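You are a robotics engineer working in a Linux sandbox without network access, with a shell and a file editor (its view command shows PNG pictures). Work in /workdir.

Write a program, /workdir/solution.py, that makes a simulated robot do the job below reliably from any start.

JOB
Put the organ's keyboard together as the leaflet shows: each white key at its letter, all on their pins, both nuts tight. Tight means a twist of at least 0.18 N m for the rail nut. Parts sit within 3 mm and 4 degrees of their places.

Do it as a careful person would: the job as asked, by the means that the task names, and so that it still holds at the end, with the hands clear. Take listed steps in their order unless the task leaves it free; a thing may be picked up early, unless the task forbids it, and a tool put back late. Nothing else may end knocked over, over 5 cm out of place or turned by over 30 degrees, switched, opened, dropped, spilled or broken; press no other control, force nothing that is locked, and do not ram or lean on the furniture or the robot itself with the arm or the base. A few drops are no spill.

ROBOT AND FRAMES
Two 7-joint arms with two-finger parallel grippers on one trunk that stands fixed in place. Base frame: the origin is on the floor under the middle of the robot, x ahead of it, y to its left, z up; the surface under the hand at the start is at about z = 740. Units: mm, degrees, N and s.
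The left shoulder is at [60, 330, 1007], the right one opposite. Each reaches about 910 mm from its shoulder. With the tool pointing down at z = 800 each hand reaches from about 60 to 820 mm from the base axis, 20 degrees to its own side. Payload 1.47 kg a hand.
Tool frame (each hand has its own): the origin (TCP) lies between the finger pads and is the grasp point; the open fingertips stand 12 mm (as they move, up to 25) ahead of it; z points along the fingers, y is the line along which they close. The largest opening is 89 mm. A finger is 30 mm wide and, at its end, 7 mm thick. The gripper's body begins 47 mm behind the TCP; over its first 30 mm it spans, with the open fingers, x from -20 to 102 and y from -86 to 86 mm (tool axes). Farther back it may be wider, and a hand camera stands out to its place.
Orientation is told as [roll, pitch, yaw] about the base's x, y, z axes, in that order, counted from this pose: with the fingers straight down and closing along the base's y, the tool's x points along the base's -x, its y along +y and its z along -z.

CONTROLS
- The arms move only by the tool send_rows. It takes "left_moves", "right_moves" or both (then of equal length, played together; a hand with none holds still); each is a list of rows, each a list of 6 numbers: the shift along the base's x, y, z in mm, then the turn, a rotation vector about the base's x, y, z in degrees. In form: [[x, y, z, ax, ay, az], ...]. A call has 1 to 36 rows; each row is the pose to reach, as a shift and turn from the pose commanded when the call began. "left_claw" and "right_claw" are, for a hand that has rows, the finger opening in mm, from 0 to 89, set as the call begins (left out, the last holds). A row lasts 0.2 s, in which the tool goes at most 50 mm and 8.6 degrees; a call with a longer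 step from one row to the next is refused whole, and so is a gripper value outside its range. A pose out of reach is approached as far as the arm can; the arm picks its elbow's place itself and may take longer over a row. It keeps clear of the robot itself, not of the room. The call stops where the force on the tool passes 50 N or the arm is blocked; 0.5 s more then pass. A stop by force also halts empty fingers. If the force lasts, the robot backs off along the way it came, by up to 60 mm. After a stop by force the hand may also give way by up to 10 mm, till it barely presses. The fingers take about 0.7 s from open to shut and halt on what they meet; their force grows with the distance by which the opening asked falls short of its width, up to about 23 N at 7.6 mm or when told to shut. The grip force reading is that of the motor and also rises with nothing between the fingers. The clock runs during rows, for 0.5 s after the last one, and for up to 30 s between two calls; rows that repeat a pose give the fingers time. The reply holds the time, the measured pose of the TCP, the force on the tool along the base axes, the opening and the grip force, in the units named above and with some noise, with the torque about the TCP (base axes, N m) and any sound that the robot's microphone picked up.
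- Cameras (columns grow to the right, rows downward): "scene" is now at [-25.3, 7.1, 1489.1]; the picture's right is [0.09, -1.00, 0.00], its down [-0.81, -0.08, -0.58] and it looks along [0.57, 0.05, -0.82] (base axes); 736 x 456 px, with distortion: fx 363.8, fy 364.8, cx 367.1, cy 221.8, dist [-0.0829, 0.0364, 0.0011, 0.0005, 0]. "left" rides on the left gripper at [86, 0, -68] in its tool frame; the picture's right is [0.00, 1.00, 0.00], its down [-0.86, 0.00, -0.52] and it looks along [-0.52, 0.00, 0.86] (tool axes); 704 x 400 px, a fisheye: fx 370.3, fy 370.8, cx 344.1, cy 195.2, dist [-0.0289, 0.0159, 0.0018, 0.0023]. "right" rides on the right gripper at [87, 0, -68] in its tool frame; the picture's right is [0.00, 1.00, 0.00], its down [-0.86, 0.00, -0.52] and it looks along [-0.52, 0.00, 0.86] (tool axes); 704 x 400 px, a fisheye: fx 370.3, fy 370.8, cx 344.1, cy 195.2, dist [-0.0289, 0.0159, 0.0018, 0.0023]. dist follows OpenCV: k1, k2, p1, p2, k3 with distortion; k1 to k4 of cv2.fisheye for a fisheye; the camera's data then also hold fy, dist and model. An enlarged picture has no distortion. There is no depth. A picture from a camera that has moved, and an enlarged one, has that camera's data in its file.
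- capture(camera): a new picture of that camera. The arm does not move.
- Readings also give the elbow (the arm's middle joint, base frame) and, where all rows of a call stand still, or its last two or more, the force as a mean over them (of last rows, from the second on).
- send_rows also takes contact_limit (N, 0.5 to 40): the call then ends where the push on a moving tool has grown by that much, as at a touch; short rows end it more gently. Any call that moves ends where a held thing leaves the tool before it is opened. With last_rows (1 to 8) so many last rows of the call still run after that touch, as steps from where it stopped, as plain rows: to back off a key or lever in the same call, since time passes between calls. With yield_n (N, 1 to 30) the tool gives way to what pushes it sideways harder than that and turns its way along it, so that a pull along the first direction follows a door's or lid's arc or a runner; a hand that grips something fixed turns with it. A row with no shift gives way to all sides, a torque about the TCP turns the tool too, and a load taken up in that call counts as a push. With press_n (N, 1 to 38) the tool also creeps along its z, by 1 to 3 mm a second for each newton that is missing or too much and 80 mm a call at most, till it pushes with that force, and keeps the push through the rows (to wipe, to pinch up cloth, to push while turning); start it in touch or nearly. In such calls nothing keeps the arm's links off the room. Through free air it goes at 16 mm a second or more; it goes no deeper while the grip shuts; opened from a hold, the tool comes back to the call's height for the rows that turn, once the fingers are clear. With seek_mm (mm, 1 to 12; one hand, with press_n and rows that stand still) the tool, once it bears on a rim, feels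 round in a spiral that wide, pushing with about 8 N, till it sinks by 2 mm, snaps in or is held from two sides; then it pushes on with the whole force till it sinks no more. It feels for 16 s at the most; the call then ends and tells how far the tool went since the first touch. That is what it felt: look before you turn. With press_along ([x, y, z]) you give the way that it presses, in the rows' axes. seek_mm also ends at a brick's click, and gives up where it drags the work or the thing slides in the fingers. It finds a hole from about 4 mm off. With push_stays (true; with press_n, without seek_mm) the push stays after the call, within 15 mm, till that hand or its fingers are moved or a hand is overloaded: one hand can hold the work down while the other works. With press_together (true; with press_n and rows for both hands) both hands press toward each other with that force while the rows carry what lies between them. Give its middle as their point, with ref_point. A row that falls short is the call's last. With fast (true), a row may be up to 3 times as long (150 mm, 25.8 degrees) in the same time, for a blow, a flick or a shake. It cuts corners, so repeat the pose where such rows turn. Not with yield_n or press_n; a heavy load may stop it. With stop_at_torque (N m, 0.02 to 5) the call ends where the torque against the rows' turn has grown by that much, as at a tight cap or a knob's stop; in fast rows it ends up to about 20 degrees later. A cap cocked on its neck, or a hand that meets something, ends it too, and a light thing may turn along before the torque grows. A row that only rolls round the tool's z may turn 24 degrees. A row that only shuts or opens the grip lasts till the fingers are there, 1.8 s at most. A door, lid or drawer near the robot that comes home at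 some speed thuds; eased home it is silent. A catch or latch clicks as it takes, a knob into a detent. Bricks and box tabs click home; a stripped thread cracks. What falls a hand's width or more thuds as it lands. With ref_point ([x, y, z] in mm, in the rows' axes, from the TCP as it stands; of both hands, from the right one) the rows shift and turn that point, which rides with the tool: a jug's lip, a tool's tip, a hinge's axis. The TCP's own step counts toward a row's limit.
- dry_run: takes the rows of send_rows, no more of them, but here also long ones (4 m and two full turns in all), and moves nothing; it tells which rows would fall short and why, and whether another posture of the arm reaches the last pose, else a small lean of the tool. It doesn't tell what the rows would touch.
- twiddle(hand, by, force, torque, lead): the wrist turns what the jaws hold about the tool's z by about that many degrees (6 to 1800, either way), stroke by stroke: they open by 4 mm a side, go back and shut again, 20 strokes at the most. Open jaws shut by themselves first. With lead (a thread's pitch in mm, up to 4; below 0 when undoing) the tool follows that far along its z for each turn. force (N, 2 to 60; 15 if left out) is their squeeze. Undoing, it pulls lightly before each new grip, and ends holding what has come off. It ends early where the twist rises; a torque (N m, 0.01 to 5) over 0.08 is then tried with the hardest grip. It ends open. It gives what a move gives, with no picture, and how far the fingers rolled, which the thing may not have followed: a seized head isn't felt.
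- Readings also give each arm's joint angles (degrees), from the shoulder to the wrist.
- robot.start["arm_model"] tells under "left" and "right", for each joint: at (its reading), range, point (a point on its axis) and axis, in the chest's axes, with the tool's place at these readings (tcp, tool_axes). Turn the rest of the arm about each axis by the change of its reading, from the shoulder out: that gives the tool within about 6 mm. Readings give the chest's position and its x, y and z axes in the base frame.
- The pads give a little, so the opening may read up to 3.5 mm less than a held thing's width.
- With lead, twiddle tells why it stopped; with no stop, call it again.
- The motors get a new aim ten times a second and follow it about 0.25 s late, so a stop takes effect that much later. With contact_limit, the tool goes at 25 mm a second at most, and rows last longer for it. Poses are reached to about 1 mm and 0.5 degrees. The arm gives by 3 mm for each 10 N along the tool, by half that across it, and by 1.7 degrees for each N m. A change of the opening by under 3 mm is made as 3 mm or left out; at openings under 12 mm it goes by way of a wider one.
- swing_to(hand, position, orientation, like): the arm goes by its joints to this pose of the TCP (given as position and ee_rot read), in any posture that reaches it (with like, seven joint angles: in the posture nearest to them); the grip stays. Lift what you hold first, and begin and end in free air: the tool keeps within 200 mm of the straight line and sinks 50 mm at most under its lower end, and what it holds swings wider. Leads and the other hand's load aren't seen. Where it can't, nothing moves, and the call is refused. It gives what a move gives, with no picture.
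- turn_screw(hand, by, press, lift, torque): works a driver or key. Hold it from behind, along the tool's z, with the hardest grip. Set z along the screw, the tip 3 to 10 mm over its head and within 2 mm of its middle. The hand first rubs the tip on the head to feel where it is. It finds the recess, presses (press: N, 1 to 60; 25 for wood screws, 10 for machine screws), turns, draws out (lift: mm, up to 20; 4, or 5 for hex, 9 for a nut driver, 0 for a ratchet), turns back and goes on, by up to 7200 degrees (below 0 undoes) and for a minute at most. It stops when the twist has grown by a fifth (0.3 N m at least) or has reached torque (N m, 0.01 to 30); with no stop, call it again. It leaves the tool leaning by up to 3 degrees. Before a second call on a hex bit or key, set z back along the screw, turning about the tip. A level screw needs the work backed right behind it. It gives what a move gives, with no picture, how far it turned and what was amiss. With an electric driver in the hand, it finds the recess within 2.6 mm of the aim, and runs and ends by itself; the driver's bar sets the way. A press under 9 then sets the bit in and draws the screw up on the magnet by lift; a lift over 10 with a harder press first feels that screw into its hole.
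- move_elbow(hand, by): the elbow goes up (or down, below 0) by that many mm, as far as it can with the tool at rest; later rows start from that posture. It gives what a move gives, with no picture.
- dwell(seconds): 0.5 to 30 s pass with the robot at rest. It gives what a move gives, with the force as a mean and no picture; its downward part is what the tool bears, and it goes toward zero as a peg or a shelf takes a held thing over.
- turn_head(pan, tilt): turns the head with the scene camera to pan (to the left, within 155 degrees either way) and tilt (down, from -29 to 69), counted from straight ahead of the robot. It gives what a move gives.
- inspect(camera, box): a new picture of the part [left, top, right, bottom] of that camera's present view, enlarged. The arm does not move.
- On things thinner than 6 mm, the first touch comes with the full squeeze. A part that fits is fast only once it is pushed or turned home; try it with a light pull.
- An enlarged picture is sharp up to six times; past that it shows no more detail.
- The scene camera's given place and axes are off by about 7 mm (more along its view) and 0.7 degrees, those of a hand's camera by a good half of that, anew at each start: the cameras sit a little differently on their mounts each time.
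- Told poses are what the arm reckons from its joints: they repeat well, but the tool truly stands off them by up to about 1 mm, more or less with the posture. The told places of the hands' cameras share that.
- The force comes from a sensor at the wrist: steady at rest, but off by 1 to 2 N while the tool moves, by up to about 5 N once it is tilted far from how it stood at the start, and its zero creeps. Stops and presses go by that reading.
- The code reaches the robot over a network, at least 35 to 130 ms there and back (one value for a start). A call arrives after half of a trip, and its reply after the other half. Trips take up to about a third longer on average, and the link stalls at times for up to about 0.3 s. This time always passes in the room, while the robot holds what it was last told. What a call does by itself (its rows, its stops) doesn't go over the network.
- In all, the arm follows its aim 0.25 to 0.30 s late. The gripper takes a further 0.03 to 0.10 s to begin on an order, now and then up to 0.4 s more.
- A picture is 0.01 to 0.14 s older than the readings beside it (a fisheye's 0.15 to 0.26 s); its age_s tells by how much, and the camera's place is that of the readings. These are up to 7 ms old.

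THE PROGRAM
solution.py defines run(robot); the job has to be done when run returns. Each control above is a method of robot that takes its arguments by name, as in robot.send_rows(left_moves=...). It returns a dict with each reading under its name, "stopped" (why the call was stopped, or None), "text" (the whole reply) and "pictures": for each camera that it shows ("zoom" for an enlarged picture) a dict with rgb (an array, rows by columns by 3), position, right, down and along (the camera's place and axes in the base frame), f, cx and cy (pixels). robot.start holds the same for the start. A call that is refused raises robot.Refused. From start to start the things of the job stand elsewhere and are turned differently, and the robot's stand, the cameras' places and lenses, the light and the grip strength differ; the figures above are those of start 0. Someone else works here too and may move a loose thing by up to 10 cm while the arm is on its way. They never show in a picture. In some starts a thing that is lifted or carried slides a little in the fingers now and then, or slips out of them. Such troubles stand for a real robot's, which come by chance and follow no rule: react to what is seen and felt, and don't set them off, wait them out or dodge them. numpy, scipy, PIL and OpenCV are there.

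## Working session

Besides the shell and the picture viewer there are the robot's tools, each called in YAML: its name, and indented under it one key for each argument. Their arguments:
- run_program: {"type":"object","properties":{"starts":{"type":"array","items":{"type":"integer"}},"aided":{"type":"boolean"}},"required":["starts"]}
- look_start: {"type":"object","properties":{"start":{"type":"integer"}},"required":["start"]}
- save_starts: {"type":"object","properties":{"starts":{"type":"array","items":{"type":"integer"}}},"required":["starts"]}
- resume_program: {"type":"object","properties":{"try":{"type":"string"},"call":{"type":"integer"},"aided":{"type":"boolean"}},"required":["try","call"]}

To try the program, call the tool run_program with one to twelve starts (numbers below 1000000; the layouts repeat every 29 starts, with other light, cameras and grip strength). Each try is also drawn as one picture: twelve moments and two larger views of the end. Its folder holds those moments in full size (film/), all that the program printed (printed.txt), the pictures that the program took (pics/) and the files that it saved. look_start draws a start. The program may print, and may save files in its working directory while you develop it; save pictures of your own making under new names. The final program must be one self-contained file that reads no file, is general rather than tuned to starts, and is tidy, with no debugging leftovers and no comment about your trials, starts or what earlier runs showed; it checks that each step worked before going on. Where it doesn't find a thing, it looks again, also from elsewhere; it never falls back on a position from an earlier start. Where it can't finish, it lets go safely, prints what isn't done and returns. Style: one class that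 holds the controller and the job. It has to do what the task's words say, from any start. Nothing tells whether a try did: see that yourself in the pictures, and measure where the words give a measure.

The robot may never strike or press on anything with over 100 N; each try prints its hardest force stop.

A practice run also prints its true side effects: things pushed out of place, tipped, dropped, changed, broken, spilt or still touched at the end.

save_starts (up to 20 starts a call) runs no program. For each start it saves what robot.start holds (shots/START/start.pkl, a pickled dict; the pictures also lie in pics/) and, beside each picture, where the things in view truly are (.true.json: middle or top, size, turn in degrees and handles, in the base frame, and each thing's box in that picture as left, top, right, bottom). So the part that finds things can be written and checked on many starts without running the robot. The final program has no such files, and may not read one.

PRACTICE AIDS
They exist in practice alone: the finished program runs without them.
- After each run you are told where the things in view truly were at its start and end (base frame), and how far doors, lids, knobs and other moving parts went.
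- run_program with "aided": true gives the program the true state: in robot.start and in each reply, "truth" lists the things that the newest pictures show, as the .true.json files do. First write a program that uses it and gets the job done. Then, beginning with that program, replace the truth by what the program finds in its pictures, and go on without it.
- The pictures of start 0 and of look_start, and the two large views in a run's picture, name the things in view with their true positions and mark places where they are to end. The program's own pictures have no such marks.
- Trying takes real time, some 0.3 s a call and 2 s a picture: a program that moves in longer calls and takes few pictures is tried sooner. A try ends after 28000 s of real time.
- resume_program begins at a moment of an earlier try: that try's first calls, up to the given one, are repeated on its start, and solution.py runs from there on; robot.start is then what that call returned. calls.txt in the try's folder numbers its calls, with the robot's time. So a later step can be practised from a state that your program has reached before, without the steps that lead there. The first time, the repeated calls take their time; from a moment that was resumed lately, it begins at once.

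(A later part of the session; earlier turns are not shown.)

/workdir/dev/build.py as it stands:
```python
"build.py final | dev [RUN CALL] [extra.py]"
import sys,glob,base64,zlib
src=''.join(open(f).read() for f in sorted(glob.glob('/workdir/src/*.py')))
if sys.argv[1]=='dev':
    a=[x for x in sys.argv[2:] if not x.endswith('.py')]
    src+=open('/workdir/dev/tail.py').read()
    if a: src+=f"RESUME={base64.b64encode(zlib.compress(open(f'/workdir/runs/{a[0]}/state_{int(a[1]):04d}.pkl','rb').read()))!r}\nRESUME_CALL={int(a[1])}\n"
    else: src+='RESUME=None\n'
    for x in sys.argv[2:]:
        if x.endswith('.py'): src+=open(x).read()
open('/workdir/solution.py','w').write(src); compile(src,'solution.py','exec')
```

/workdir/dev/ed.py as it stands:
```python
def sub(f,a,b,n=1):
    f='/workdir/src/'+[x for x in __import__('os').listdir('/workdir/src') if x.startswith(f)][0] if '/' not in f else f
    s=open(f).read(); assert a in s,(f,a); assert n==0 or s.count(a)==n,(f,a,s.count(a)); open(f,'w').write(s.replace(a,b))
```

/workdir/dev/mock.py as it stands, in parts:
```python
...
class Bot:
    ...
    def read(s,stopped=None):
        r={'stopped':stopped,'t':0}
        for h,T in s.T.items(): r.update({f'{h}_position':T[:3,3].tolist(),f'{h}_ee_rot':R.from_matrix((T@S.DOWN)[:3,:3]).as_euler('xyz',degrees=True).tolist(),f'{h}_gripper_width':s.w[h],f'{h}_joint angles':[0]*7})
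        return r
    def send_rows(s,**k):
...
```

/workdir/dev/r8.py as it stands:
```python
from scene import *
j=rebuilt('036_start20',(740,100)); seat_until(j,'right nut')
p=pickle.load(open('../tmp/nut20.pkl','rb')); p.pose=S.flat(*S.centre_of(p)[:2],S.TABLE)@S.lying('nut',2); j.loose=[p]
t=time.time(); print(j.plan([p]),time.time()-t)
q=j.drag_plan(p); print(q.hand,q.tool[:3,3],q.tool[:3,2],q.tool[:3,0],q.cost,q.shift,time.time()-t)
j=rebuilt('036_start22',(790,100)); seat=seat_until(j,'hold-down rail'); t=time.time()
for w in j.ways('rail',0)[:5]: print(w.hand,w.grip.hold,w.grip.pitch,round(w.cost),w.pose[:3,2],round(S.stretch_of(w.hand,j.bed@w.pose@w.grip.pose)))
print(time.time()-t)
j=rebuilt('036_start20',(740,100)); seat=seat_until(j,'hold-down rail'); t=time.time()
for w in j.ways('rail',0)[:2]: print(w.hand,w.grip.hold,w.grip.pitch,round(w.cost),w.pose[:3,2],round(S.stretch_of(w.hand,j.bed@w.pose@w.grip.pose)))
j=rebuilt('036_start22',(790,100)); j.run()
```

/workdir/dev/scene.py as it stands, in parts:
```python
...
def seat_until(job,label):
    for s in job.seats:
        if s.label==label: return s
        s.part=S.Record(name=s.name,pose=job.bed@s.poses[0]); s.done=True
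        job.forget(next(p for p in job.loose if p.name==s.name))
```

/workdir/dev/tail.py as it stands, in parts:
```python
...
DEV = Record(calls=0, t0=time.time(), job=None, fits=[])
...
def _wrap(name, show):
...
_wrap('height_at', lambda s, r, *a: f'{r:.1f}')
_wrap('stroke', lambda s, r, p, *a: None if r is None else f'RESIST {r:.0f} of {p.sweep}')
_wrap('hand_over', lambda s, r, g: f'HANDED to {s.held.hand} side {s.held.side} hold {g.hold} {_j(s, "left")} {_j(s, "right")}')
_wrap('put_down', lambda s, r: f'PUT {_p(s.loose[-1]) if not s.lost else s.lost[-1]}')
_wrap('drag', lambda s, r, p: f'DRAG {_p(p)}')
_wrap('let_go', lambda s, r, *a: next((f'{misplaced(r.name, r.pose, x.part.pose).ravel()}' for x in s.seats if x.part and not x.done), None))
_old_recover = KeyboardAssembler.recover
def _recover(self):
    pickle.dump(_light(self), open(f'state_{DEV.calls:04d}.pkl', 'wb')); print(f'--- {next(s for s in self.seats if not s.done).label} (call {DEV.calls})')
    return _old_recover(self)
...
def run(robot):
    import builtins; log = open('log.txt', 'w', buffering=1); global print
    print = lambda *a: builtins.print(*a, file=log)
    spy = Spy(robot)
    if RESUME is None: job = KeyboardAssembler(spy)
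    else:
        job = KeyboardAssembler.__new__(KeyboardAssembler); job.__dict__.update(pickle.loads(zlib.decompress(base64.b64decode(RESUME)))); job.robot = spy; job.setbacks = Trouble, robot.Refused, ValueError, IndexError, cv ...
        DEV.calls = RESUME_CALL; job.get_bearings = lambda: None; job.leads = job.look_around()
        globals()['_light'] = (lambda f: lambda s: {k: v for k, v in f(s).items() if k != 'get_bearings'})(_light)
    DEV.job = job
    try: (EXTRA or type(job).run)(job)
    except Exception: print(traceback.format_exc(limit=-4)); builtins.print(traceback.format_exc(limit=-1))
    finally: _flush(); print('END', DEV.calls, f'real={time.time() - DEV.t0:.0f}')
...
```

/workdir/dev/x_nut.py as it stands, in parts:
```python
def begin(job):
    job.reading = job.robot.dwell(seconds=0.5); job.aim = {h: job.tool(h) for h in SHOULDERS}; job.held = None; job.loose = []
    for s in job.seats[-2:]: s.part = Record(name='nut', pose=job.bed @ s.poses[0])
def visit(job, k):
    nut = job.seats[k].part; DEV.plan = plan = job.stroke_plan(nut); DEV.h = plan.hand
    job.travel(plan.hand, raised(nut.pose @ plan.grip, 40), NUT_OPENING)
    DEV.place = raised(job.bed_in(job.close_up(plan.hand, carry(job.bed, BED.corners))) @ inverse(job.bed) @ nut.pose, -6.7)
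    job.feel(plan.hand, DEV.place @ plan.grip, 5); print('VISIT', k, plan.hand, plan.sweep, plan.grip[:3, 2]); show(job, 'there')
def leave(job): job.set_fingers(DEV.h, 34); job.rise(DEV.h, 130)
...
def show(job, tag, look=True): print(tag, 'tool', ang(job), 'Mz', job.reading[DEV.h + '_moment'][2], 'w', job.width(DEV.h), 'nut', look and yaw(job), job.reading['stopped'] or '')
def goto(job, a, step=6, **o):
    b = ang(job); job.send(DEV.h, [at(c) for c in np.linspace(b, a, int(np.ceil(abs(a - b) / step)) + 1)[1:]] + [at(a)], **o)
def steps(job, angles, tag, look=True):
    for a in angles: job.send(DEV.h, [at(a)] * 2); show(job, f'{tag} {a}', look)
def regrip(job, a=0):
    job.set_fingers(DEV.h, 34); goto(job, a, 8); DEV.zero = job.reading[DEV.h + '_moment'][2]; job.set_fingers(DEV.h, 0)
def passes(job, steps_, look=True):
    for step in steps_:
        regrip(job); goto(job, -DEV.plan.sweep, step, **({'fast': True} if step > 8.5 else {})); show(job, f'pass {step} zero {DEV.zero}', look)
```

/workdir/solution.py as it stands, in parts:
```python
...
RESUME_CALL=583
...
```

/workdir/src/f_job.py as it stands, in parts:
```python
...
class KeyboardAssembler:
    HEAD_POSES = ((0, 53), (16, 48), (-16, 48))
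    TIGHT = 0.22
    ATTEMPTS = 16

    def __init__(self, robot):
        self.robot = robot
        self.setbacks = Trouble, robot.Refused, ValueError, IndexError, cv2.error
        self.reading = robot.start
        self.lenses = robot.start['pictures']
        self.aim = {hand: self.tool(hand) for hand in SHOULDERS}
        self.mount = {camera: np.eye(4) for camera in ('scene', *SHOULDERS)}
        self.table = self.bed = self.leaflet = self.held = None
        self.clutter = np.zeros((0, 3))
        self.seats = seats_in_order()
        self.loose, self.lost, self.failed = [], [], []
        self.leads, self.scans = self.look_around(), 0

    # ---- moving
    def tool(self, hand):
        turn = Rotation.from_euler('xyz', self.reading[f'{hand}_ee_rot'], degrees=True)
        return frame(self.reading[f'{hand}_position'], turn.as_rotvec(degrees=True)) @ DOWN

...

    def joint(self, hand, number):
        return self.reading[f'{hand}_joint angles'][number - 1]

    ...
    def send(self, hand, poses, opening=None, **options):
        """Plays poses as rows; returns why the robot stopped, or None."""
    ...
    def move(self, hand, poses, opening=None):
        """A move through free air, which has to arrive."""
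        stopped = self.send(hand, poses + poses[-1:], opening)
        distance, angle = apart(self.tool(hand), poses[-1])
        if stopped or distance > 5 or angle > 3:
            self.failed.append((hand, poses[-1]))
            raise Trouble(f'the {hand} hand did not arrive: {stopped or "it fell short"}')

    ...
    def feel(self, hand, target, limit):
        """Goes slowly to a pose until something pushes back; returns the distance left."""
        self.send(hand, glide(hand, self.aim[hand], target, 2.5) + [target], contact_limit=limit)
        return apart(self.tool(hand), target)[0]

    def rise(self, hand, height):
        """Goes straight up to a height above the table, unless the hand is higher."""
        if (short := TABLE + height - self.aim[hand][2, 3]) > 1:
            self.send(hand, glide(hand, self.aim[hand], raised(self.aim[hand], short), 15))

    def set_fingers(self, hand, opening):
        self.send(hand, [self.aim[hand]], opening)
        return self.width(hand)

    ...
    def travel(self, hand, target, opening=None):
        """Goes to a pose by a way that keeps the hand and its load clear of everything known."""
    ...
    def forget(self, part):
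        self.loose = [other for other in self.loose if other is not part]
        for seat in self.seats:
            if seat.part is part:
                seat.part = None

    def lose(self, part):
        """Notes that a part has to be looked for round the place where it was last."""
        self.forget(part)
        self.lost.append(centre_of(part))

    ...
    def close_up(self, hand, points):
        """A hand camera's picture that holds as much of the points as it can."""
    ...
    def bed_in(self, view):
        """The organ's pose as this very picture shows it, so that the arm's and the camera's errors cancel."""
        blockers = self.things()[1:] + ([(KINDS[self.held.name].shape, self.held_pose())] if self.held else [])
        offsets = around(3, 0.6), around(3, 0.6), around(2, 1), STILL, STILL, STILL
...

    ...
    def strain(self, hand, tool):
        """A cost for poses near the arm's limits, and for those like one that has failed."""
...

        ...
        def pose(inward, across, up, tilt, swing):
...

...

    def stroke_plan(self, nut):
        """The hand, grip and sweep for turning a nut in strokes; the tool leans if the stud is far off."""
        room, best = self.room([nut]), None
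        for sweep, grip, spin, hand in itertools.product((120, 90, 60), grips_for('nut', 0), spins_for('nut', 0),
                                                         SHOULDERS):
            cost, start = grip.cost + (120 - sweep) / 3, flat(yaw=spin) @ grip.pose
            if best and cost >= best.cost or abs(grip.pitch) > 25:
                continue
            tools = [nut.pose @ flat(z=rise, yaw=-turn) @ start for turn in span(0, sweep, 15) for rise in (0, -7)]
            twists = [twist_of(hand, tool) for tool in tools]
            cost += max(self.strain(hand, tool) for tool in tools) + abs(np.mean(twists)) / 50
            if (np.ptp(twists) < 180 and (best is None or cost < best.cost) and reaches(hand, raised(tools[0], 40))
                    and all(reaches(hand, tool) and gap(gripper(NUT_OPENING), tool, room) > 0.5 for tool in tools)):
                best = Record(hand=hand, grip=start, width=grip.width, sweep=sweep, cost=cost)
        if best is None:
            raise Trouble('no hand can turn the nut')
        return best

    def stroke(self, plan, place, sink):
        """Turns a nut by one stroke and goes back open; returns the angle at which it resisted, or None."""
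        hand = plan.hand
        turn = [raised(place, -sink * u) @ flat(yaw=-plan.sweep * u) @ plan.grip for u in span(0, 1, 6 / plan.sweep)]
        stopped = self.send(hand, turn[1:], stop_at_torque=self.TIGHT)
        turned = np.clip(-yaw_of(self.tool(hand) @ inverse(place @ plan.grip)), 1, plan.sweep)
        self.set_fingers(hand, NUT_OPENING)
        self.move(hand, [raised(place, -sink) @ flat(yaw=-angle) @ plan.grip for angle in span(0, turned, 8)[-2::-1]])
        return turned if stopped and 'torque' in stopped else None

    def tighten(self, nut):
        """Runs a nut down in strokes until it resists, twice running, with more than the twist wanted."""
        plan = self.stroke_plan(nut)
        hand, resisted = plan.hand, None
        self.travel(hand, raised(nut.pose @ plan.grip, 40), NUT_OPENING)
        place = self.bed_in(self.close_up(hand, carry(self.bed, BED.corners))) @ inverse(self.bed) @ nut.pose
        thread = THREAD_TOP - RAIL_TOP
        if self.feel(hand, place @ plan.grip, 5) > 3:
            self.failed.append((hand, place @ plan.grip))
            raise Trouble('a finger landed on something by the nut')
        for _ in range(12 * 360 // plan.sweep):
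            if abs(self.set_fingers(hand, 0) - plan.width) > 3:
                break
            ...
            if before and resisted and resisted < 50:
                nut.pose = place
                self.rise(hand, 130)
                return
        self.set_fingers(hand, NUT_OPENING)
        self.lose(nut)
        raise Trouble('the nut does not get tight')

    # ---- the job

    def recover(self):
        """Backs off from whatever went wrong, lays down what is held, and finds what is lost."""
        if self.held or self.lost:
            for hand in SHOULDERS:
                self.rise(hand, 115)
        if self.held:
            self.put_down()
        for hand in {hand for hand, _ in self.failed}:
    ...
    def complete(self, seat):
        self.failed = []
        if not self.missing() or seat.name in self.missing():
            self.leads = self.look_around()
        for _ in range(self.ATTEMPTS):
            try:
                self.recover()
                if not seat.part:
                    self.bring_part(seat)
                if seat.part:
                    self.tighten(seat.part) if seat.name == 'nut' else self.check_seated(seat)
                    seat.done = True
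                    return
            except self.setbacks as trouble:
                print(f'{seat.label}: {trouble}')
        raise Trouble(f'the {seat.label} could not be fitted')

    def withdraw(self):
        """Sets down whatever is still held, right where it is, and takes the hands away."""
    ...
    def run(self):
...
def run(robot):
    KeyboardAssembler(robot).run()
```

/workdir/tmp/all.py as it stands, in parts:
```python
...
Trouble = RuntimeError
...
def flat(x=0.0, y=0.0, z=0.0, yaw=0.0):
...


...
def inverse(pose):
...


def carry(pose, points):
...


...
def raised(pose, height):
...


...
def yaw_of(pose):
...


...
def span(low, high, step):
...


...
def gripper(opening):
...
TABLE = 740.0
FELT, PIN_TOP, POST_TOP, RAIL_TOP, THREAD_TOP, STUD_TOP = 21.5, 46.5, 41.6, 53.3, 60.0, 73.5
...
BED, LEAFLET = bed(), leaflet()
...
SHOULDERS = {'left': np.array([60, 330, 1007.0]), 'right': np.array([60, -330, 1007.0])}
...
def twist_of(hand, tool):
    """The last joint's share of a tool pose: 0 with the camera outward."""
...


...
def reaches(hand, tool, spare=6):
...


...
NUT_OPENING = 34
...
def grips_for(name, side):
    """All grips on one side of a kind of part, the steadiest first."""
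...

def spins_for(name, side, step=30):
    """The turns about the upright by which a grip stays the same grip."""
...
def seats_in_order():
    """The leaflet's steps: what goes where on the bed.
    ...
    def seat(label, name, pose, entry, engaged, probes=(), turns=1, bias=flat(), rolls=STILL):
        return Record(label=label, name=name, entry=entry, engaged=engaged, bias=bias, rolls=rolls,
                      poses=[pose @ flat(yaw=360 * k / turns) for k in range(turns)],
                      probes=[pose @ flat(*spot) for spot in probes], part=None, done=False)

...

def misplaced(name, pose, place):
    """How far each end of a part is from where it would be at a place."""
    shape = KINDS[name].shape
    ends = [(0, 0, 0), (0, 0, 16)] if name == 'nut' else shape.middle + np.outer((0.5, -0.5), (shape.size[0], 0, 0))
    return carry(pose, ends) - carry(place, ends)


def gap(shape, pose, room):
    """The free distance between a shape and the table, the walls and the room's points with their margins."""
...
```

resume_program:
  try: "035_start70"
  call: 690
  aided: true

```text
start 70: the program ran to its end; ended at 1601 s after 167 calls; force stops 0; side effects: none; picture: runs/044_start70/film.png
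truly, at the start (base frame, mm): white organ key middle [595.0, -232.0, 749.0], turned -91.0 degrees; black organ key middle [610.0, 429.0, 754.0], turned -94.0 degrees; white organ key middle [591.0, 385.0, 749.0], turned -86.0 degrees; black organ key middle [601.0, 284.0, 754.0], turned -96.0 degrees; white organ key middle [548.0, 213.0, 749.0], turned -72.0 degrees; white organ key middle [627.0, -464.0, 749.0], turned -66.0 degrees; black organ key middle [621.0, -118.0, 754.0], turned -81.0 degrees; white organ key middle [767.0, 387.0, 749.0], turned 141.0 degrees; black organ key middle [460.0, -169.0, 754.0], turned -97.0 degrees; white organ key middle [594.0, -352.0, 749.0], turned -98.0 degrees; black organ key middle [736.0, -167.0, 754.0], turned 35.0 degrees; white organ key middle [595.0, 328.0, 749.0], turned -93.0 degrees; wide organ key middle [442.0, -86.0, 749.0], turned -60.0 degrees; front strip middle [407.0, 36.0, 751.0], turned 154.0 degrees; hold-down rail middle [446.0, 473.0, 746.0], turned -1.0 degrees; rail nut middle [852.0, -254.0, 748.0], turned -137.0 degrees
truly, at the end (base frame, mm): white organ key middle [666.0, 132.0, 771.0], turned -90.0 degrees; black organ key middle [691.0, 53.0, 776.0], turned -90.0 degrees; white organ key middle [666.0, 108.0, 771.0], turned -90.0 degrees; black organ key middle [691.0, 94.0, 776.0], turned -90.0 degrees; white organ key middle [666.0, 85.0, 771.0], turned -90.0 degrees; white organ key middle [665.0, 61.0, 771.0], turned -90.0 degrees; black organ key middle [690.0, 26.0, 776.0], turned -90.0 degrees; white organ key middle [665.0, 38.0, 771.0], turned -90.0 degrees; black organ key middle [691.0, 122.0, 776.0], turned -90.0 degrees; white organ key middle [666.0, 14.0, 771.0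], turned -90.0 degrees; black organ key middle [690.0, 0.0, 776.0], turned -90.0 degrees; white organ key middle [665.0, -9.0, 771.0], turned -90.0 degrees; wide organ key middle [666.0, -33.0, 771.0], turned -90.0 degrees; front strip middle [571.0, 50.0, 763.0], turned 90.0 degrees; hold-down rail middle [724.0, 49.0, 788.0], turned 90.0 degrees; rail nut middle [724.0, -62.0, 802.0], turned -142.0 degrees
```

```bash
cd /workdir; grep -v -e swing -e '   fit' -e move_elbow $(ls -d runs/04*_start70 | tail -1)/log.txt | cut -c1-160
```

```text
[587 t=1370 real=1469] bed_in: [ 0.7  0.5  0.7  0.  -0.3  0.4]
VISIT -2 left 120 [ 0.  0. -1.]
there tool -0.5 Mz 0.03 w 34.0 nut [-140.0] 
in -2 tool -2.3 Mz 0.09 w 24.8 nut [-140.0] 
in -4 tool -4.2 Mz 0.09 w 24.8 nut [-140.0] 
in -6 tool -6.2 Mz 0.12 w 24.8 nut [-140.0] 
in -8 tool -8.1 Mz 0.14 w 24.8 nut [-140.0] 
in -10 tool -9.9 Mz 0.16 w 25.2 nut [-140.0] 
in -12 tool -11.9 Mz 0.2 w 25.2 nut [-140.0] 
in -14 tool -14.1 Mz 0.17 w 25.2 nut [-140.0] 
in -16 tool -16.0 Mz 0.14 w 25.2 nut [-140.0] 
in -18 tool -18.2 Mz 0.13 w 25.2 nut [-140.0] 
in -20 tool -20.1 Mz 0.1 w 25.2 nut [-140.0] 
in -22 tool -22.1 Mz 0.1 w 24.8 nut [-140.0] 
in -24 tool -24.2 Mz 0.02 w 24.8 nut [-140.0] 
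pass 6 zero 0.03 tool -120.3 Mz 0.0 w 24.8 nut [-140.0] 
pass 6 zero 0.04 tool -120.3 Mz 0.0 w 24.8 nut [-140.0] 
[633 t=1427 real=1557] bed_in: [ 0.8  0.1  0.4  0.1 -0.2 -0.3]
VISIT -1 right 120 [ 0.   0.1 -1. ]
there tool -0.1 Mz 0.05 w 33.5 nut [-140.0] 
in -2 tool -2.0 Mz 0.14 w 24.5 nut False 
in -4 tool -3.6 Mz 0.16 w 24.5 nut False 
in -6 tool -5.7 Mz 0.25 w 24.5 nut False 
in -8 tool -7.5 Mz 0.28 w 24.5 nut False 
in -10 tool -9.8 Mz 0.22 w 24.8 nut False 
in -12 tool -11.6 Mz 0.25 w 24.8 nut False 
in -14 tool -13.7 Mz 0.19 w 24.8 nut False 
in -16 tool -15.5 Mz 0.13 w 25.2 nut False 
in -18 tool -17.6 Mz 0.13 w 25.2 nut False 
in -20 tool -19.7 Mz 0.15 w 25.2 nut False 
in -22 tool -21.6 Mz 0.17 w 25.2 nut False 
in -24 tool -23.6 Mz 0.12 w 25.2 nut False 
pass 6 zero 0.03 tool -119.9 Mz 0.08 w 24.8 nut False 
pass 6 zero 0.04 tool -120.0 Mz 0.09 w 24.8 nut False 
[665 t=1480 real=1628] bed_in: [ 1.   0.7  1.5 -0.  -0.3  0.3]
VISIT -2 left 120 [ 0.  0. -1.]
there tool 0.2 Mz 0.03 w 34.0 nut [-142.0] 
pass 6 zero 0.03 tool -119.9 Mz 0.1 w 24.8 nut [-142.0] 
pass 6 zero 0.03 tool -120.1 Mz 0.09 w 24.8 nut [-142.0] 
pass 3 zero 0.02 tool -120.0 Mz 0.11 w 24.8 nut [-142.0] 
pass 8.4 zero 0.03 tool -119.8 Mz -0.01 w 24.8 nut [-142.0] 
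pass 8.4 zero 0.03 tool -120.0 Mz 0.09 w 24.8 nut [-142.0] 
pass 15 zero 0.03 tool -120.0 Mz 0.1 w 24.8 nut [-142.0] 
pass 15 zero 0.03 tool -119.7 Mz -0.01 w 24.8 nut [-142.0] 
pass 22 zero 0.02 tool -119.9 Mz 0.02 w 24.8 nut [-142.0] 
pass 22 zero 0.02 tool -119.8 Mz 0.06 w 24.8 nut [-142.0] 
back -58 tool -58.3 Mz -0.14 w 25.2 nut [-142.0] 
back -56 tool -56.2 Mz -0.06 w 25.2 nut [-142.0] 
back -54 tool -54.4 Mz -0.04 w 25.2 nut [-142.0] 
back -52 tool -52.2 Mz -0.06 w 25.2 nut [-142.0] 
back -50 tool -50.1 Mz -0.08 w 25.2 nut [-142.0] 
back -48 tool -48.1 Mz -0.04 w 25.2 nut [-142.0] 
back -46 tool -46.0 Mz -0.04 w 24.8 nut [-142.0] 
back -44 tool -44.1 Mz -0.01 w 24.8 nut [-142.0] 
back -42 tool -41.9 Mz 0.02 w 24.8 nut [-142.0] 
back -40 tool -40.3 Mz 0.02 w 24.5 nut [-142.0] 
back -38 tool -38.0 Mz -0.09 w 24.5 nut [-142.0] 
back -36 tool -36.2 Mz -0.11 w 24.5 nut [-142.0] 
back -34 tool -34.3 Mz -0.18 w 24.5 nut [-142.0] 
back -32 tool -32.6 Mz -0.21 w 24.8 nut [-142.0] 
back -30 tool -30.0 Mz -0.15 w 24.8 nut [-142.0] 
back -28 tool -28.0 Mz -0.08 w 24.8 nut [-142.0] 
END 750 real=1812
```

```bash
cd /workdir; cat > dev/x_nut3.py <<'EOF'
def proofs(job, look):
    for step in (1, 2, 3):
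        for want in (0.19, 0.22, 0.25):
            regrip(job); m0 = job.reading[DEV.h + '_moment'][2] - DEV.zero
            goto(job, -35 * step if step < 3 else -90, step, stop_at_torque=max(0.02, want - m0)); show(job, f'proof {step} {want} m0 {m0:.2f} zero {DEV.zero}', look)
def EXTRA(job):
    begin(job)
    visit(job, -2); passes(job, (6, 6), False); proofs(job, False); leave(job)
    visit(job, -1); passes(job, (6, 6)); proofs(job, True); leave(job)
    visit(job, -2); regrip(job); steps(job, range(-2, -32, -2), 'in', False); passes(job, (6,), False)
    regrip(job, -60); steps(job, range(-58, -16, 2), 'back', False)
    leave(job)
EOF
python3 dev/build.py dev 035_start70 583 dev/x_nut.py dev/x_nut3.py
```

```text
(no output)
```

resume_program:
  try: "035_start70"
  call: 690
  aided: true

```text
start 70: the program ran to its end; ended at 1625 s after 171 calls; force stops 0; side effects: none; picture: runs/045_start70/film.png
truly, at the start (base frame, mm): white organ key middle [595.0, -232.0, 749.0], turned -91.0 degrees; black organ key middle [610.0, 429.0, 754.0], turned -94.0 degrees; white organ key middle [591.0, 385.0, 749.0], turned -86.0 degrees; black organ key middle [601.0, 284.0, 754.0], turned -96.0 degrees; white organ key middle [548.0, 213.0, 749.0], turned -72.0 degrees; white organ key middle [627.0, -464.0, 749.0], turned -66.0 degrees; black organ key middle [621.0, -118.0, 754.0], turned -81.0 degrees; white organ key middle [767.0, 387.0, 749.0], turned 141.0 degrees; black organ key middle [460.0, -169.0, 754.0], turned -97.0 degrees; white organ key middle [594.0, -352.0, 749.0], turned -98.0 degrees; black organ key middle [736.0, -167.0, 754.0], turned 35.0 degrees; white organ key middle [595.0, 328.0, 749.0],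 turned -93.0 degrees; wide organ key middle [442.0, -86.0, 749.0], turned -60.0 degrees; front strip middle [407.0, 36.0, 751.0], turned 154.0 degrees; hold-down rail middle [446.0, 473.0, 746.0], turned -1.0 degrees; rail nut middle [852.0, -254.0, 748.0], turned -137.0 degrees
truly, at the end (base frame, mm): white organ key middle [666.0, 132.0, 771.0], turned -90.0 degrees; black organ key middle [691.0, 53.0, 776.0], turned -90.0 degrees; white organ key middle [666.0, 108.0, 771.0], turned -90.0 degrees; black organ key middle [691.0, 94.0, 776.0], turned -90.0 degrees; white organ key middle [666.0, 85.0, 771.0], turned -90.0 degrees; white organ key middle [665.0, 61.0, 771.0], turned -90.0 degrees; black organ key middle [690.0, 26.0, 776.0], turned -90.0 degrees; white organ key middle [665.0, 38.0, 771.0], turned -90.0 degrees; black organ key middle [691.0, 122.0, 776.0], turned -90.0 degrees; white organ key middle [666.0, 14.0, 771.0], turned -90.0 degrees; black organ key middle [690.0, 0.0, 776.0], turned -90.0 degrees; white organ key middle [665.0, -9.0, 771.0], turned -90.0 degrees; wide organ key middle [666.0, -33.0, 771.0], turned -90.0 degrees; front strip middle [571.0, 50.0, 763.0], turned 90.0 degrees; hold-down rail middle [724.0, 49.0, 788.0], turned 90.0 degrees; rail nut middle [724.0, -62.0, 802.0], turned -142.0 degrees
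```

```bash
cd /workdir; grep -v -e swing -e '   fit' -e move_elbow $(ls -d runs/04*_start70 | tail -1)/log.txt | sed 's/nut False//; s/stopped in row/STOP/; s/(.*//' | cut -c1-110
```

```text
[587 t=1370 real=7] bed_in: [ 0.9  0.3  0.9 -0.  -0.3  0.3]
VISIT -2 left 120 [ 0.  0. -1.]
there tool -0.2 Mz 0.03 w 34.0 nut [-140.0] 
pass 6 zero 0.03 tool -120.2 Mz 0.03 w 24.8  
pass 6 zero 0.02 tool -119.7 Mz 0.03 w 24.8  
proof 1 0.19 m0 -0.04 zero 0.03 tool -7.3 Mz 0.01 w 24.5  STOP 8 
proof 1 0.22 m0 -0.01 zero 0.03 tool -7.8 Mz 0.08 w 24.5  STOP 9 
proof 1 0.25 m0 0.01 zero 0.03 tool -9.0 Mz -0.01 w 24.5  STOP 11 
proof 2 0.19 m0 -0.04 zero 0.03 tool -8.4 Mz -0.05 w 24.5  STOP 6 
proof 2 0.22 m0 0.01 zero 0.02 tool -7.9 Mz -0.06 w 24.5  STOP 5 
proof 2 0.25 m0 -0.01 zero 0.02 tool -9.0 Mz -0.04 w 24.5  STOP 6 
proof 3 0.19 m0 -0.01 zero 0.03 tool -7.9 Mz -0.04 w 24.5  STOP 5 
proof 3 0.22 m0 -0.03 zero 0.03 tool -9.1 Mz 0.0 w 24.5  STOP 5 
proof 3 0.25 m0 -0.03 zero 0.03 tool -89.8 Mz 0.1 w 24.8  
[640 t=1467 real=137] bed_in: [ 0.7 -0.1 -0.6  0.1 -0.2 -0.3]
VISIT -1 right 120 [ 0.   0.1 -1. ]
there tool 0.1 Mz 0.03 w 33.5 nut [-139.0] 
pass 6 zero 0.03 tool -120.0 Mz -0.02 w 24.8 nut [-141.0] 
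pass 6 zero 0.03 tool -119.9 Mz -0.01 w 24.8 nut [-141.0] 
proof 1 0.19 m0 0.01 zero 0.03 tool -6.1 Mz -0.05 w 24.5 nut [-141.0] STOP 7 
proof 1 0.22 m0 -0.03 zero 0.04 tool -7.2 Mz 0.1 w 24.5 nut [-141.0] STOP 10 
proof 1 0.25 m0 0.00 zero 0.05 tool -34.7 Mz 0.08 w 24.5 nut [-142.0] 
proof 2 0.19 m0 -0.01 zero 0.04 tool -6.4 Mz -0.09 w 24.5 nut [-142.0] STOP 4 
proof 2 0.22 m0 0.00 zero 0.03 tool -8.1 Mz -0.07 w 24.5 nut [-142.0] STOP 6 
proof 2 0.25 m0 -0.03 zero 0.04 tool -10.0 Mz 0.0 w 24.5 nut [-142.0] STOP 7 
proof 3 0.19 m0 0.03 zero 0.04 tool -6.8 Mz -0.11 w 24.5 nut [-142.0] STOP 3 
proof 3 0.22 m0 0.03 zero 0.03 tool -8.5 Mz -0.05 w 24.5 nut [-142.0] STOP 5 
proof 3 0.25 m0 0.01 zero 0.04 tool -9.1 Mz -0.02 w 24.5 nut [-142.0] STOP 5 
[704 t=1563 real=267] bed_in: [ 0.6  0.4  1.   0.  -0.3  0.3]
VISIT -2 left 120 [ 0.  0. -1.]
there tool 0.0 Mz 0.04 w 34.0 nut [-142.0] 
in -2 tool -2.1 Mz 0.09 w 24.8  
in -4 tool -4.0 Mz 0.05 w 24.8  
in -6 tool -5.9 Mz 0.1 w 24.5  
in -8 tool -7.7 Mz 0.15 w 24.5  
in -10 tool -9.8 Mz 0.18 w 24.5  
in -12 tool -11.5 Mz 0.22 w 24.8  
in -14 tool -13.9 Mz 0.22 w 24.8  
in -16 tool -15.7 Mz 0.25 w 24.8  
in -18 tool -17.8 Mz 0.24 w 24.8  
in -20 tool -19.6 Mz 0.21 w 25.2  
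in -22 tool -21.7 Mz 0.18 w 25.2  
in -24 tool -23.7 Mz 0.18 w 25.2  
in -26 tool -26.0 Mz 0.14 w 25.2  
in -28 tool -28.0 Mz 0.13 w 25.2  
in -30 tool -29.9 Mz 0.11 w 24.8  
pass 6 zero 0.02 tool -119.8 Mz 0.06 w 25.2  
back -58 tool -58.6 Mz -0.17 w 25.2  
back -56 tool -56.6 Mz -0.06 w 25.2  
back -54 tool -54.4 Mz -0.13 w 25.2  
back -52 tool -52.4 Mz -0.1 w 25.2  
back -50 tool -50.5 Mz -0.04 w 25.2  
back -48 tool -48.6 Mz -0.08 w 25.2  
back -46 tool -46.3 Mz -0.07 w 24.8  
back -44 tool -44.4 Mz -0.01 w 24.8  
back -42 tool -42.2 Mz -0.01 w 24.8  
back -40 tool -40.2 Mz -0.02 w 24.5  
back -38 tool -38.2 Mz -0.06 w 24.5  
back -36 tool -36.4 Mz -0.17 w 24.5  
back -34 tool -34.5 Mz -0.15 w 24.5  
back -32 tool -32.5 Mz -0.16 w 24.8  
back -30 tool -30.6 Mz -0.11 w 24.8  
back -28 tool -28.5 Mz -0.13 w 24.8  
back -26 tool -26.4 Mz -0.09 w 25.2  
back -24 tool -24.4 Mz -0.12 w 25.2  
back -22 tool -22.4 Mz -0.12 w 25.2  
back -20 tool -20.3 Mz -0.11 w 25.2  
back -18 tool -18.3 Mz -0.04 w 25.2  
END 754 real=356
```

```bash
cd /workdir/dev; cat > e2.py <<'EOF'
from ed import sub
s=open('/workdir/src/f_job.py').read()
a=s.index('    def stroke_plan(self, nut):'); b=s.index('    # ---- the job\n')
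new='''    def stroke_plan(self, nut):
        """The hand, grip and sweep for turning a nut in strokes; the tool leans if the stud is far off."""
        room, best = self.room([nut]), None
        for sweep, grip, spin, hand in itertools.product((120, 90, 60), grips_for('nut', 0), spins_for('nut', 0),
                                                         SHOULDERS):
            cost, start = grip.cost + (120 - sweep) / 3, flat(yaw=spin) @ grip.pose
            if best and cost >= best.cost or abs(grip.pitch) > 25:
                continue
            tools = [nut.pose @ threaded(turn) @ start for turn in span(0, sweep, 15)]
            twists = [twist_of(hand, tool) for tool in tools]
            cost += max(self.strain(hand, tool) for tool in tools) + abs(np.mean(twists)) / 50
            if (np.ptp(twists) < 180 and (best is None or cost < best.cost) and reaches(hand, raised(tools[0], 46))
                    and all(reaches(hand, tool) and gap(gripper(NUT_OPENING), tool, room) > 0.5 for tool in tools)):
                best = Record(nut=nut, hand=hand, grip=start, width=grip.width, sweep=sweep, cost=cost)
        if best is None:
            raise Trouble('no hand can turn the nut')
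        return best

    def stroke(self, plan, place, pace, twist=None):
        """Turns a nut by pace degrees a row and goes back open; tells whether it resisted with the twist given."""
        hand, sweep = plan.hand, min(plan.sweep, 30 * pace)
        idle = self.twist(hand)
        if abs(self.set_fingers(hand, 0) - plan.width) > 3:
            self.set_fingers(hand, NUT_OPENING)
            self.lose(plan.nut)
            raise Trouble('the fingers do not close on the nut')
        limit = {'stop_at_torque': max(0.04, twist + idle - self.twist(hand))} if twist else {}
        stopped = self.send(hand, [place @ threaded(turn) @ plan.grip for turn in span(0, sweep, pace)[1:]], **limit)
        turned = np.clip(-yaw_of(self.tool(hand) @ inverse(place @ plan.grip)), 1, sweep)
        self.set_fingers(hand, NUT_OPENING)
        self.move(hand, [place @ threaded(turn) @ plan.grip for turn in span(0, turned, 8)[-2::-1]])
        return 'torque' in (stopped or '')

    def tighten(self, nut):
        """Runs a nut down in strokes until it holds more than the twist wanted.

        The arm springs back from a quick stop and may undo the nut again. So the fingers then turn on
        till they ride over the knurl, and only a slow stroke counts as the proof.
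        """
        nut.pose = raised(nut.pose, TABLE + RAIL_TOP - nut.pose[2, 3])
        plan = self.stroke_plan(nut)
        hand = plan.hand
        self.travel(hand, raised(nut.pose @ plan.grip, 46), NUT_OPENING)
        place = self.bed_in(self.close_up(hand, carry(self.bed, BED.corners))) @ inverse(self.bed) @ nut.pose
        if self.feel(hand, place @ plan.grip, 5) > 3:
            self.failed.append((hand, place @ plan.grip))
            raise Trouble('a finger landed on something by the nut')
        for _ in range(10 * 360 // plan.sweep):
            if self.stroke(plan, place, 6, self.TIGHT):
                for _ in range(0, 120, plan.sweep):
                    self.stroke(plan, place, 6)
                if self.stroke(plan, place, 2, self.TIGHT):
                    self.rise(hand, 130)
                    return
        self.lose(nut)
        raise Trouble('the nut does not get tight')

'''
open('/workdir/src/f_job.py','w').write(s[:a]+new+s[b:])
sub('f_','TIGHT = 0.22','TIGHT = 0.2')
sub('f_','''    def joint(self, hand, number):''','''    def twist(self, hand):
        """The torque on a tool about the upright."""
        return self.reading[f'{hand}_moment'][2]

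    def joint(self, hand, number):''')
sub('f_','''        self.seats = seats_in_order()
''','''        self.seats = seats_in_order()
        # The second nut draws the rail down and slackens the first, so both are gone over once more.
        self.steps = self.seats + [seat for seat in self.seats if seat.name == 'nut']
''')
sub('f_','''                    seat.done = True
''','')
sub('f_','''            for seat in self.seats:
                if not seat.done:
                    self.complete(seat)
        except self.setbacks as trouble:
            print(f'Giving up: {trouble}. Not done: {", ".join(seat.label for seat in self.seats if not seat.done)}.')
''','''            while self.steps:
                self.complete(self.steps[0])
                del self.steps[0]
        except self.setbacks as trouble:
            print(f'Giving up: {trouble}. Not done: {", ".join(dict.fromkeys(seat.label for seat in self.steps))}.')
''')
sub('e_',', part=None, done=False)',', part=None)')
sub('e_','''def misplaced(name, pose, place):''','''def threaded(angle):
    """A nut's way down its stud for a turn to the right."""
    return flat(z=-angle / 360, yaw=-angle)


def misplaced(name, pose, place):''')
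T='/workdir/dev/tail.py'
sub(T,"_wrap('stroke', lambda s, r, p, *a: None if r is None else f'RESIST {r:.0f} of {p.sweep}')\n",
'''_old_send = KeyboardAssembler.send
def _send(self, hand, poses, opening=None, **o):
    before = self.aim[hand]; r = _old_send(self, hand, poses, opening, **o)
    if 'stop_at_torque' in o: DEV.turned = -yaw_of(self.tool(hand) @ inverse(before))
    return r
KeyboardAssembler.send = _send
_wrap('stroke', lambda s, r, p, place, pace, t=None: f'RESIST {"p" if pace < 6 else ""}{DEV.turned:.0f}{"" if r else "!NO"} of {p.sweep}' if r or pace < 6 else None)
''')
sub(T,"for x in s.seats if x.part and not x.done), None))","for x in s.steps[:1] if x.part), None))")
sub(T,"{next(s for s in self.seats if not s.done).label}","{self.steps[0].label if self.steps else None}")
sub(T,"        DEV.calls = RESUME_CALL;","""        if not hasattr(job, 'steps'):
            job.steps = [s for s in job.seats if not s.done] + job.seats[-2:]
            for s, n in zip(job.seats, seats_in_order()): s.rolls, s.probes = n.rolls, n.probes
        DEV.calls = RESUME_CALL;""")
sub('/workdir/dev/scene.py',"; s.done=True","; job.steps.pop(0)")
sub('/workdir/dev/mock.py',"f'{h}_joint angles':[0]*7}","f'{h}_joint angles':[0]*7,f'{h}_moment':[0,0,0]}")
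EOF
python3 e2.py; grep -n "\.done" ../src/*; cat > x_audit.py <<'EOF'
def audit(job, k):
    "a slow proof at first touch, then hard passes, then the proof again: the same stop angle means there was no slack"
    nut = job.seats[k].part; plan = job.stroke_plan(nut); h = plan.hand
    job.travel(h, raised(nut.pose @ plan.grip, 46), NUT_OPENING)
    place = job.bed_in(job.close_up(h, carry(job.bed, BED.corners))) @ inverse(job.bed) @ nut.pose
    job.feel(h, place @ plan.grip, 5)
    def yaw(): return [(t['centre'][1], t['yaw']) for t in job.robot.capture(camera=h).get('truth', []) if 'nut' in t['name']]
    y0 = yaw(); out = []
    for twist in (0.18, 0.23):
        r = job.stroke(plan, place, 1.5, twist); out.append(f'{twist}:{DEV.turned:.0f}{"" if r else "!NO"}')
    y1 = yaw()
    for _ in range(0, 240, plan.sweep): job.stroke(plan, place, 6)
    for twist in (0.18, 0.23):
        r = job.stroke(plan, place, 1.5, twist); out.append(f'{twist}:{DEV.turned:.0f}{"" if r else "!NO"}')
    print('AUDIT', job.seats[k].label, h, plan.sweep, plan.grip[:3, 2], *out, y0, y1, yaw()); job.rise(h, 130)
def EXTRA(job):
    job.run()
    if not job.steps: audit(job, -2); audit(job, -1); job.withdraw()
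EOF
cd ..; python3 dev/build.py dev 037_start51 566 dev/x_audit.py; cd dev; timeout 500 python3 r8.py | tail -1
```

```text
C:lp8h-140 D:l E:l F:rp-16h-140 G:lh-92 A:rp16 B:lh-92 wide C:lp8 black:l black:lh-72 black:lh-88 black:rp16h-98 black:rp-16h-72 strip:l rail:lp35,lp8h105 nut:rp8,lp8 nut:rp35,rp25 nut: nut: 
```

resume_program:
  try: "037_start51"
  call: 566
  aided: true

```text
start 51: the program ran to its end; ended at 1805 s after 332 calls; force stops 0; side effects: none; picture: runs/046_start51/film.png
truly, at the start (base frame, mm): white organ key middle [645.0, -182.0, 749.0], turned -91.0 degrees; black organ key middle [604.0, 503.0, 754.0], turned -64.0 degrees; white organ key middle [552.0, 440.0, 749.0], turned -90.0 degrees; black organ key middle [670.0, 339.0, 754.0], turned -89.0 degrees; white organ key middle [704.0, 299.0, 749.0], turned -87.0 degrees; white organ key middle [472.0, -301.0, 749.0], turned 59.0 degrees; black organ key middle [613.0, -130.0, 754.0], turned -104.0 degrees; white organ key middle [621.0, 642.0, 749.0], turned 56.0 degrees; black organ key middle [645.0, -219.0, 754.0], turned 88.0 degrees; white organ key middle [651.0, -320.0, 749.0], turned -83.0 degrees; black organ key middle [780.0, -135.0, 754.0], turned -26.0 degrees; white organ key middle [661.0, 377.0, 749.0], turned -93.0 degrees; wide organ key middle [585.0, -60.0, 749.0], turned -100.0 degrees; front strip middle [460.0, 135.0, 751.0], turned 170.0 degrees; hold-down rail middle [848.0, 523.0, 746.0], turned -71.0 degrees; rail nut middle [775.0, -281.0, 748.0], turned -77.0 degrees
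truly, at the end (base frame, mm): white organ key middle [716.0, 182.0, 771.0], turned -90.0 degrees; black organ key middle [741.0, 172.0, 776.0], turned -90.0 degrees; white organ key middle [715.0, 158.0, 771.0], turned -90.0 degrees; black organ key middle [741.0, 145.0, 776.0], turned -90.0 degrees; white organ key middle [716.0, 135.0, 771.0], turned -90.0 degrees; white organ key middle [716.0, 111.0, 771.0], turned -90.0 degrees; black organ key middle [741.0, 103.0, 776.0], turned -90.0 degrees; white organ key middle [716.0, 88.0, 771.0], turned -90.0 degrees; black organ key middle [740.0, 49.0, 776.0], turned -90.0 degrees; white organ key middle [716.0, 64.0, 771.0], turned -90.0 degrees; black organ key middle [741.0, 77.0, 776.0], turned -90.0 degrees; white organ key middle [716.0, 41.0, 771.0], turned -90.0 degrees; wide organ key middle [716.0, 17.0, 771.0], turned -90.0 degrees; front strip middle [621.0, 100.0, 763.0], turned 90.0 degrees; hold-down rail middle [775.0, 101.0, 788.0], turned -90.0 degrees; rail nut middle [774.0, 212.0, 802.0], turned -86.0 degrees
```

```bash
cd /workdir; grep -v -e swing -e '   fit' -e move_elbow $(ls -d runs/04*_start51 | tail -1)/log.txt | cut -c1-200
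```

```text
--- right nut (call 566)
[577 t=1210 real=20] measure_held: [-0.1  0.2  0.1  0.   0.1  0. ]
[577 t=1210 real=20] pick_up: nut right side 0 hold 0 pitch 25 open 34 twist 126 direct True dw -0.1 [26, 21, 12, 116, -27, 62, 145]
[579 t=1215 real=29] measure_held: [-0.  -0.1  0.   0.  -0.1  0. ]
[579 t=1215 real=29] bed_in: [ 0.8  1.3  0.8 -0.1 -0.   0. ]
[581 t=1219 real=34] settle: [ 0.1 -0.2  0.8  0.  -0.2  0.8]
[582 t=1221 real=37] feel: left 0.6 F [-0.3, -1.2, 0.6] stop False
[583 t=1221 real=39] measure_held: [ 0.   0.   0.1  0.1 -0.1  0. ]
[585 t=1224 real=43] let_go: [1.4 1.  1.9 1.3 1.  1.9]
[588 t=1228 real=49] bed_in: [ 0.6  1.4  0.6 -0.  -0.  -0. ]
[737 t=1507 real=382] stroke: RESIST 8 of 60
[749 t=1535 real=421] stroke: RESIST p60!NO of 60
[753 t=1540 real=428] stroke: RESIST 12 of 60
[765 t=1561 real=456] stroke: RESIST p11 of 60
--- left nut (call 766)
[771 t=1572 real=466] bed_in: [-0.4 -0.5 -0.   0.  -0.  -0. ]
[776 t=1584 real=479] stroke: RESIST 35 of 120
left nut: row 1 steps farther than a row can; nothing moved
--- left nut (call 780)
[783 t=1596 real=495] bed_in: [-0.4 -0.2 -0.   0.  -0.   0. ]
[788 t=1606 real=504] stroke: RESIST 10 of 120
[796 t=1622 real=527] stroke: RESIST p9 of 120
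--- right nut (call 797)
[802 t=1634 real=538] bed_in: [ 0.6  1.7  0.9  0.1  0.  -0. ]
[807 t=1644 real=548] stroke: RESIST 15 of 60
[819 t=1665 real=574] stroke: RESIST p13 of 60
[825 t=1676 real=585] bed_in: [-0.4 -0.4 -0.1 -0.  -0.  -0. ]
[831 t=1688 real=597] stroke: RESIST p8 of 120
[835 t=1694 real=605] stroke: RESIST p11 of 120
[848 t=1722 real=643] stroke: RESIST p11 of 120
[852 t=1728 real=653] stroke: RESIST p11 of 120
AUDIT left nut left 120 [-0.1 -0.2 -1. ] 0.18:8 0.23:11 0.18:11 0.23:11 [(212.0, -84.0)] [(212.0, -84.0)] [(212.0, -86.0)]
[859 t=1741 real=667] bed_in: [ 0.5  1.3 -0.4 -0.   0.  -0. ]
[865 t=1753 real=681] stroke: RESIST p11 of 60
[869 t=1759 real=689] stroke: RESIST p12 of 60
[890 t=1794 real=737] stroke: RESIST p14 of 60
[894 t=1799 real=742] stroke: RESIST p3 of 60
AUDIT right nut right 60 [-0.4 -0.2 -0.9] 0.18:11 0.23:12 0.18:14 0.23:3 [(212.0, -86.0)] [(212.0, -86.0)] [(212.0, -86.0)]
END 898 real=748
```

```bash
cd /workdir/dev; cat > e3.py <<'EOF'
from ed import sub
sub('f_','turned = np.clip(-yaw_of(self.tool(hand) @ inverse(place @ plan.grip)), 1, sweep)','turned = np.clip(-yaw_of(self.aim[hand] @ inverse(place @ plan.grip)), 1, sweep)')
EOF
python3 e3.py; cd ..; cat > solution.py <<'EOF'
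def run(robot):
    r = robot.send_rows(left_moves=[[0] * 6] * 8, left_claw=0)
    print(r['left_grip_force'])
EOF
```

```text
(no output)
```

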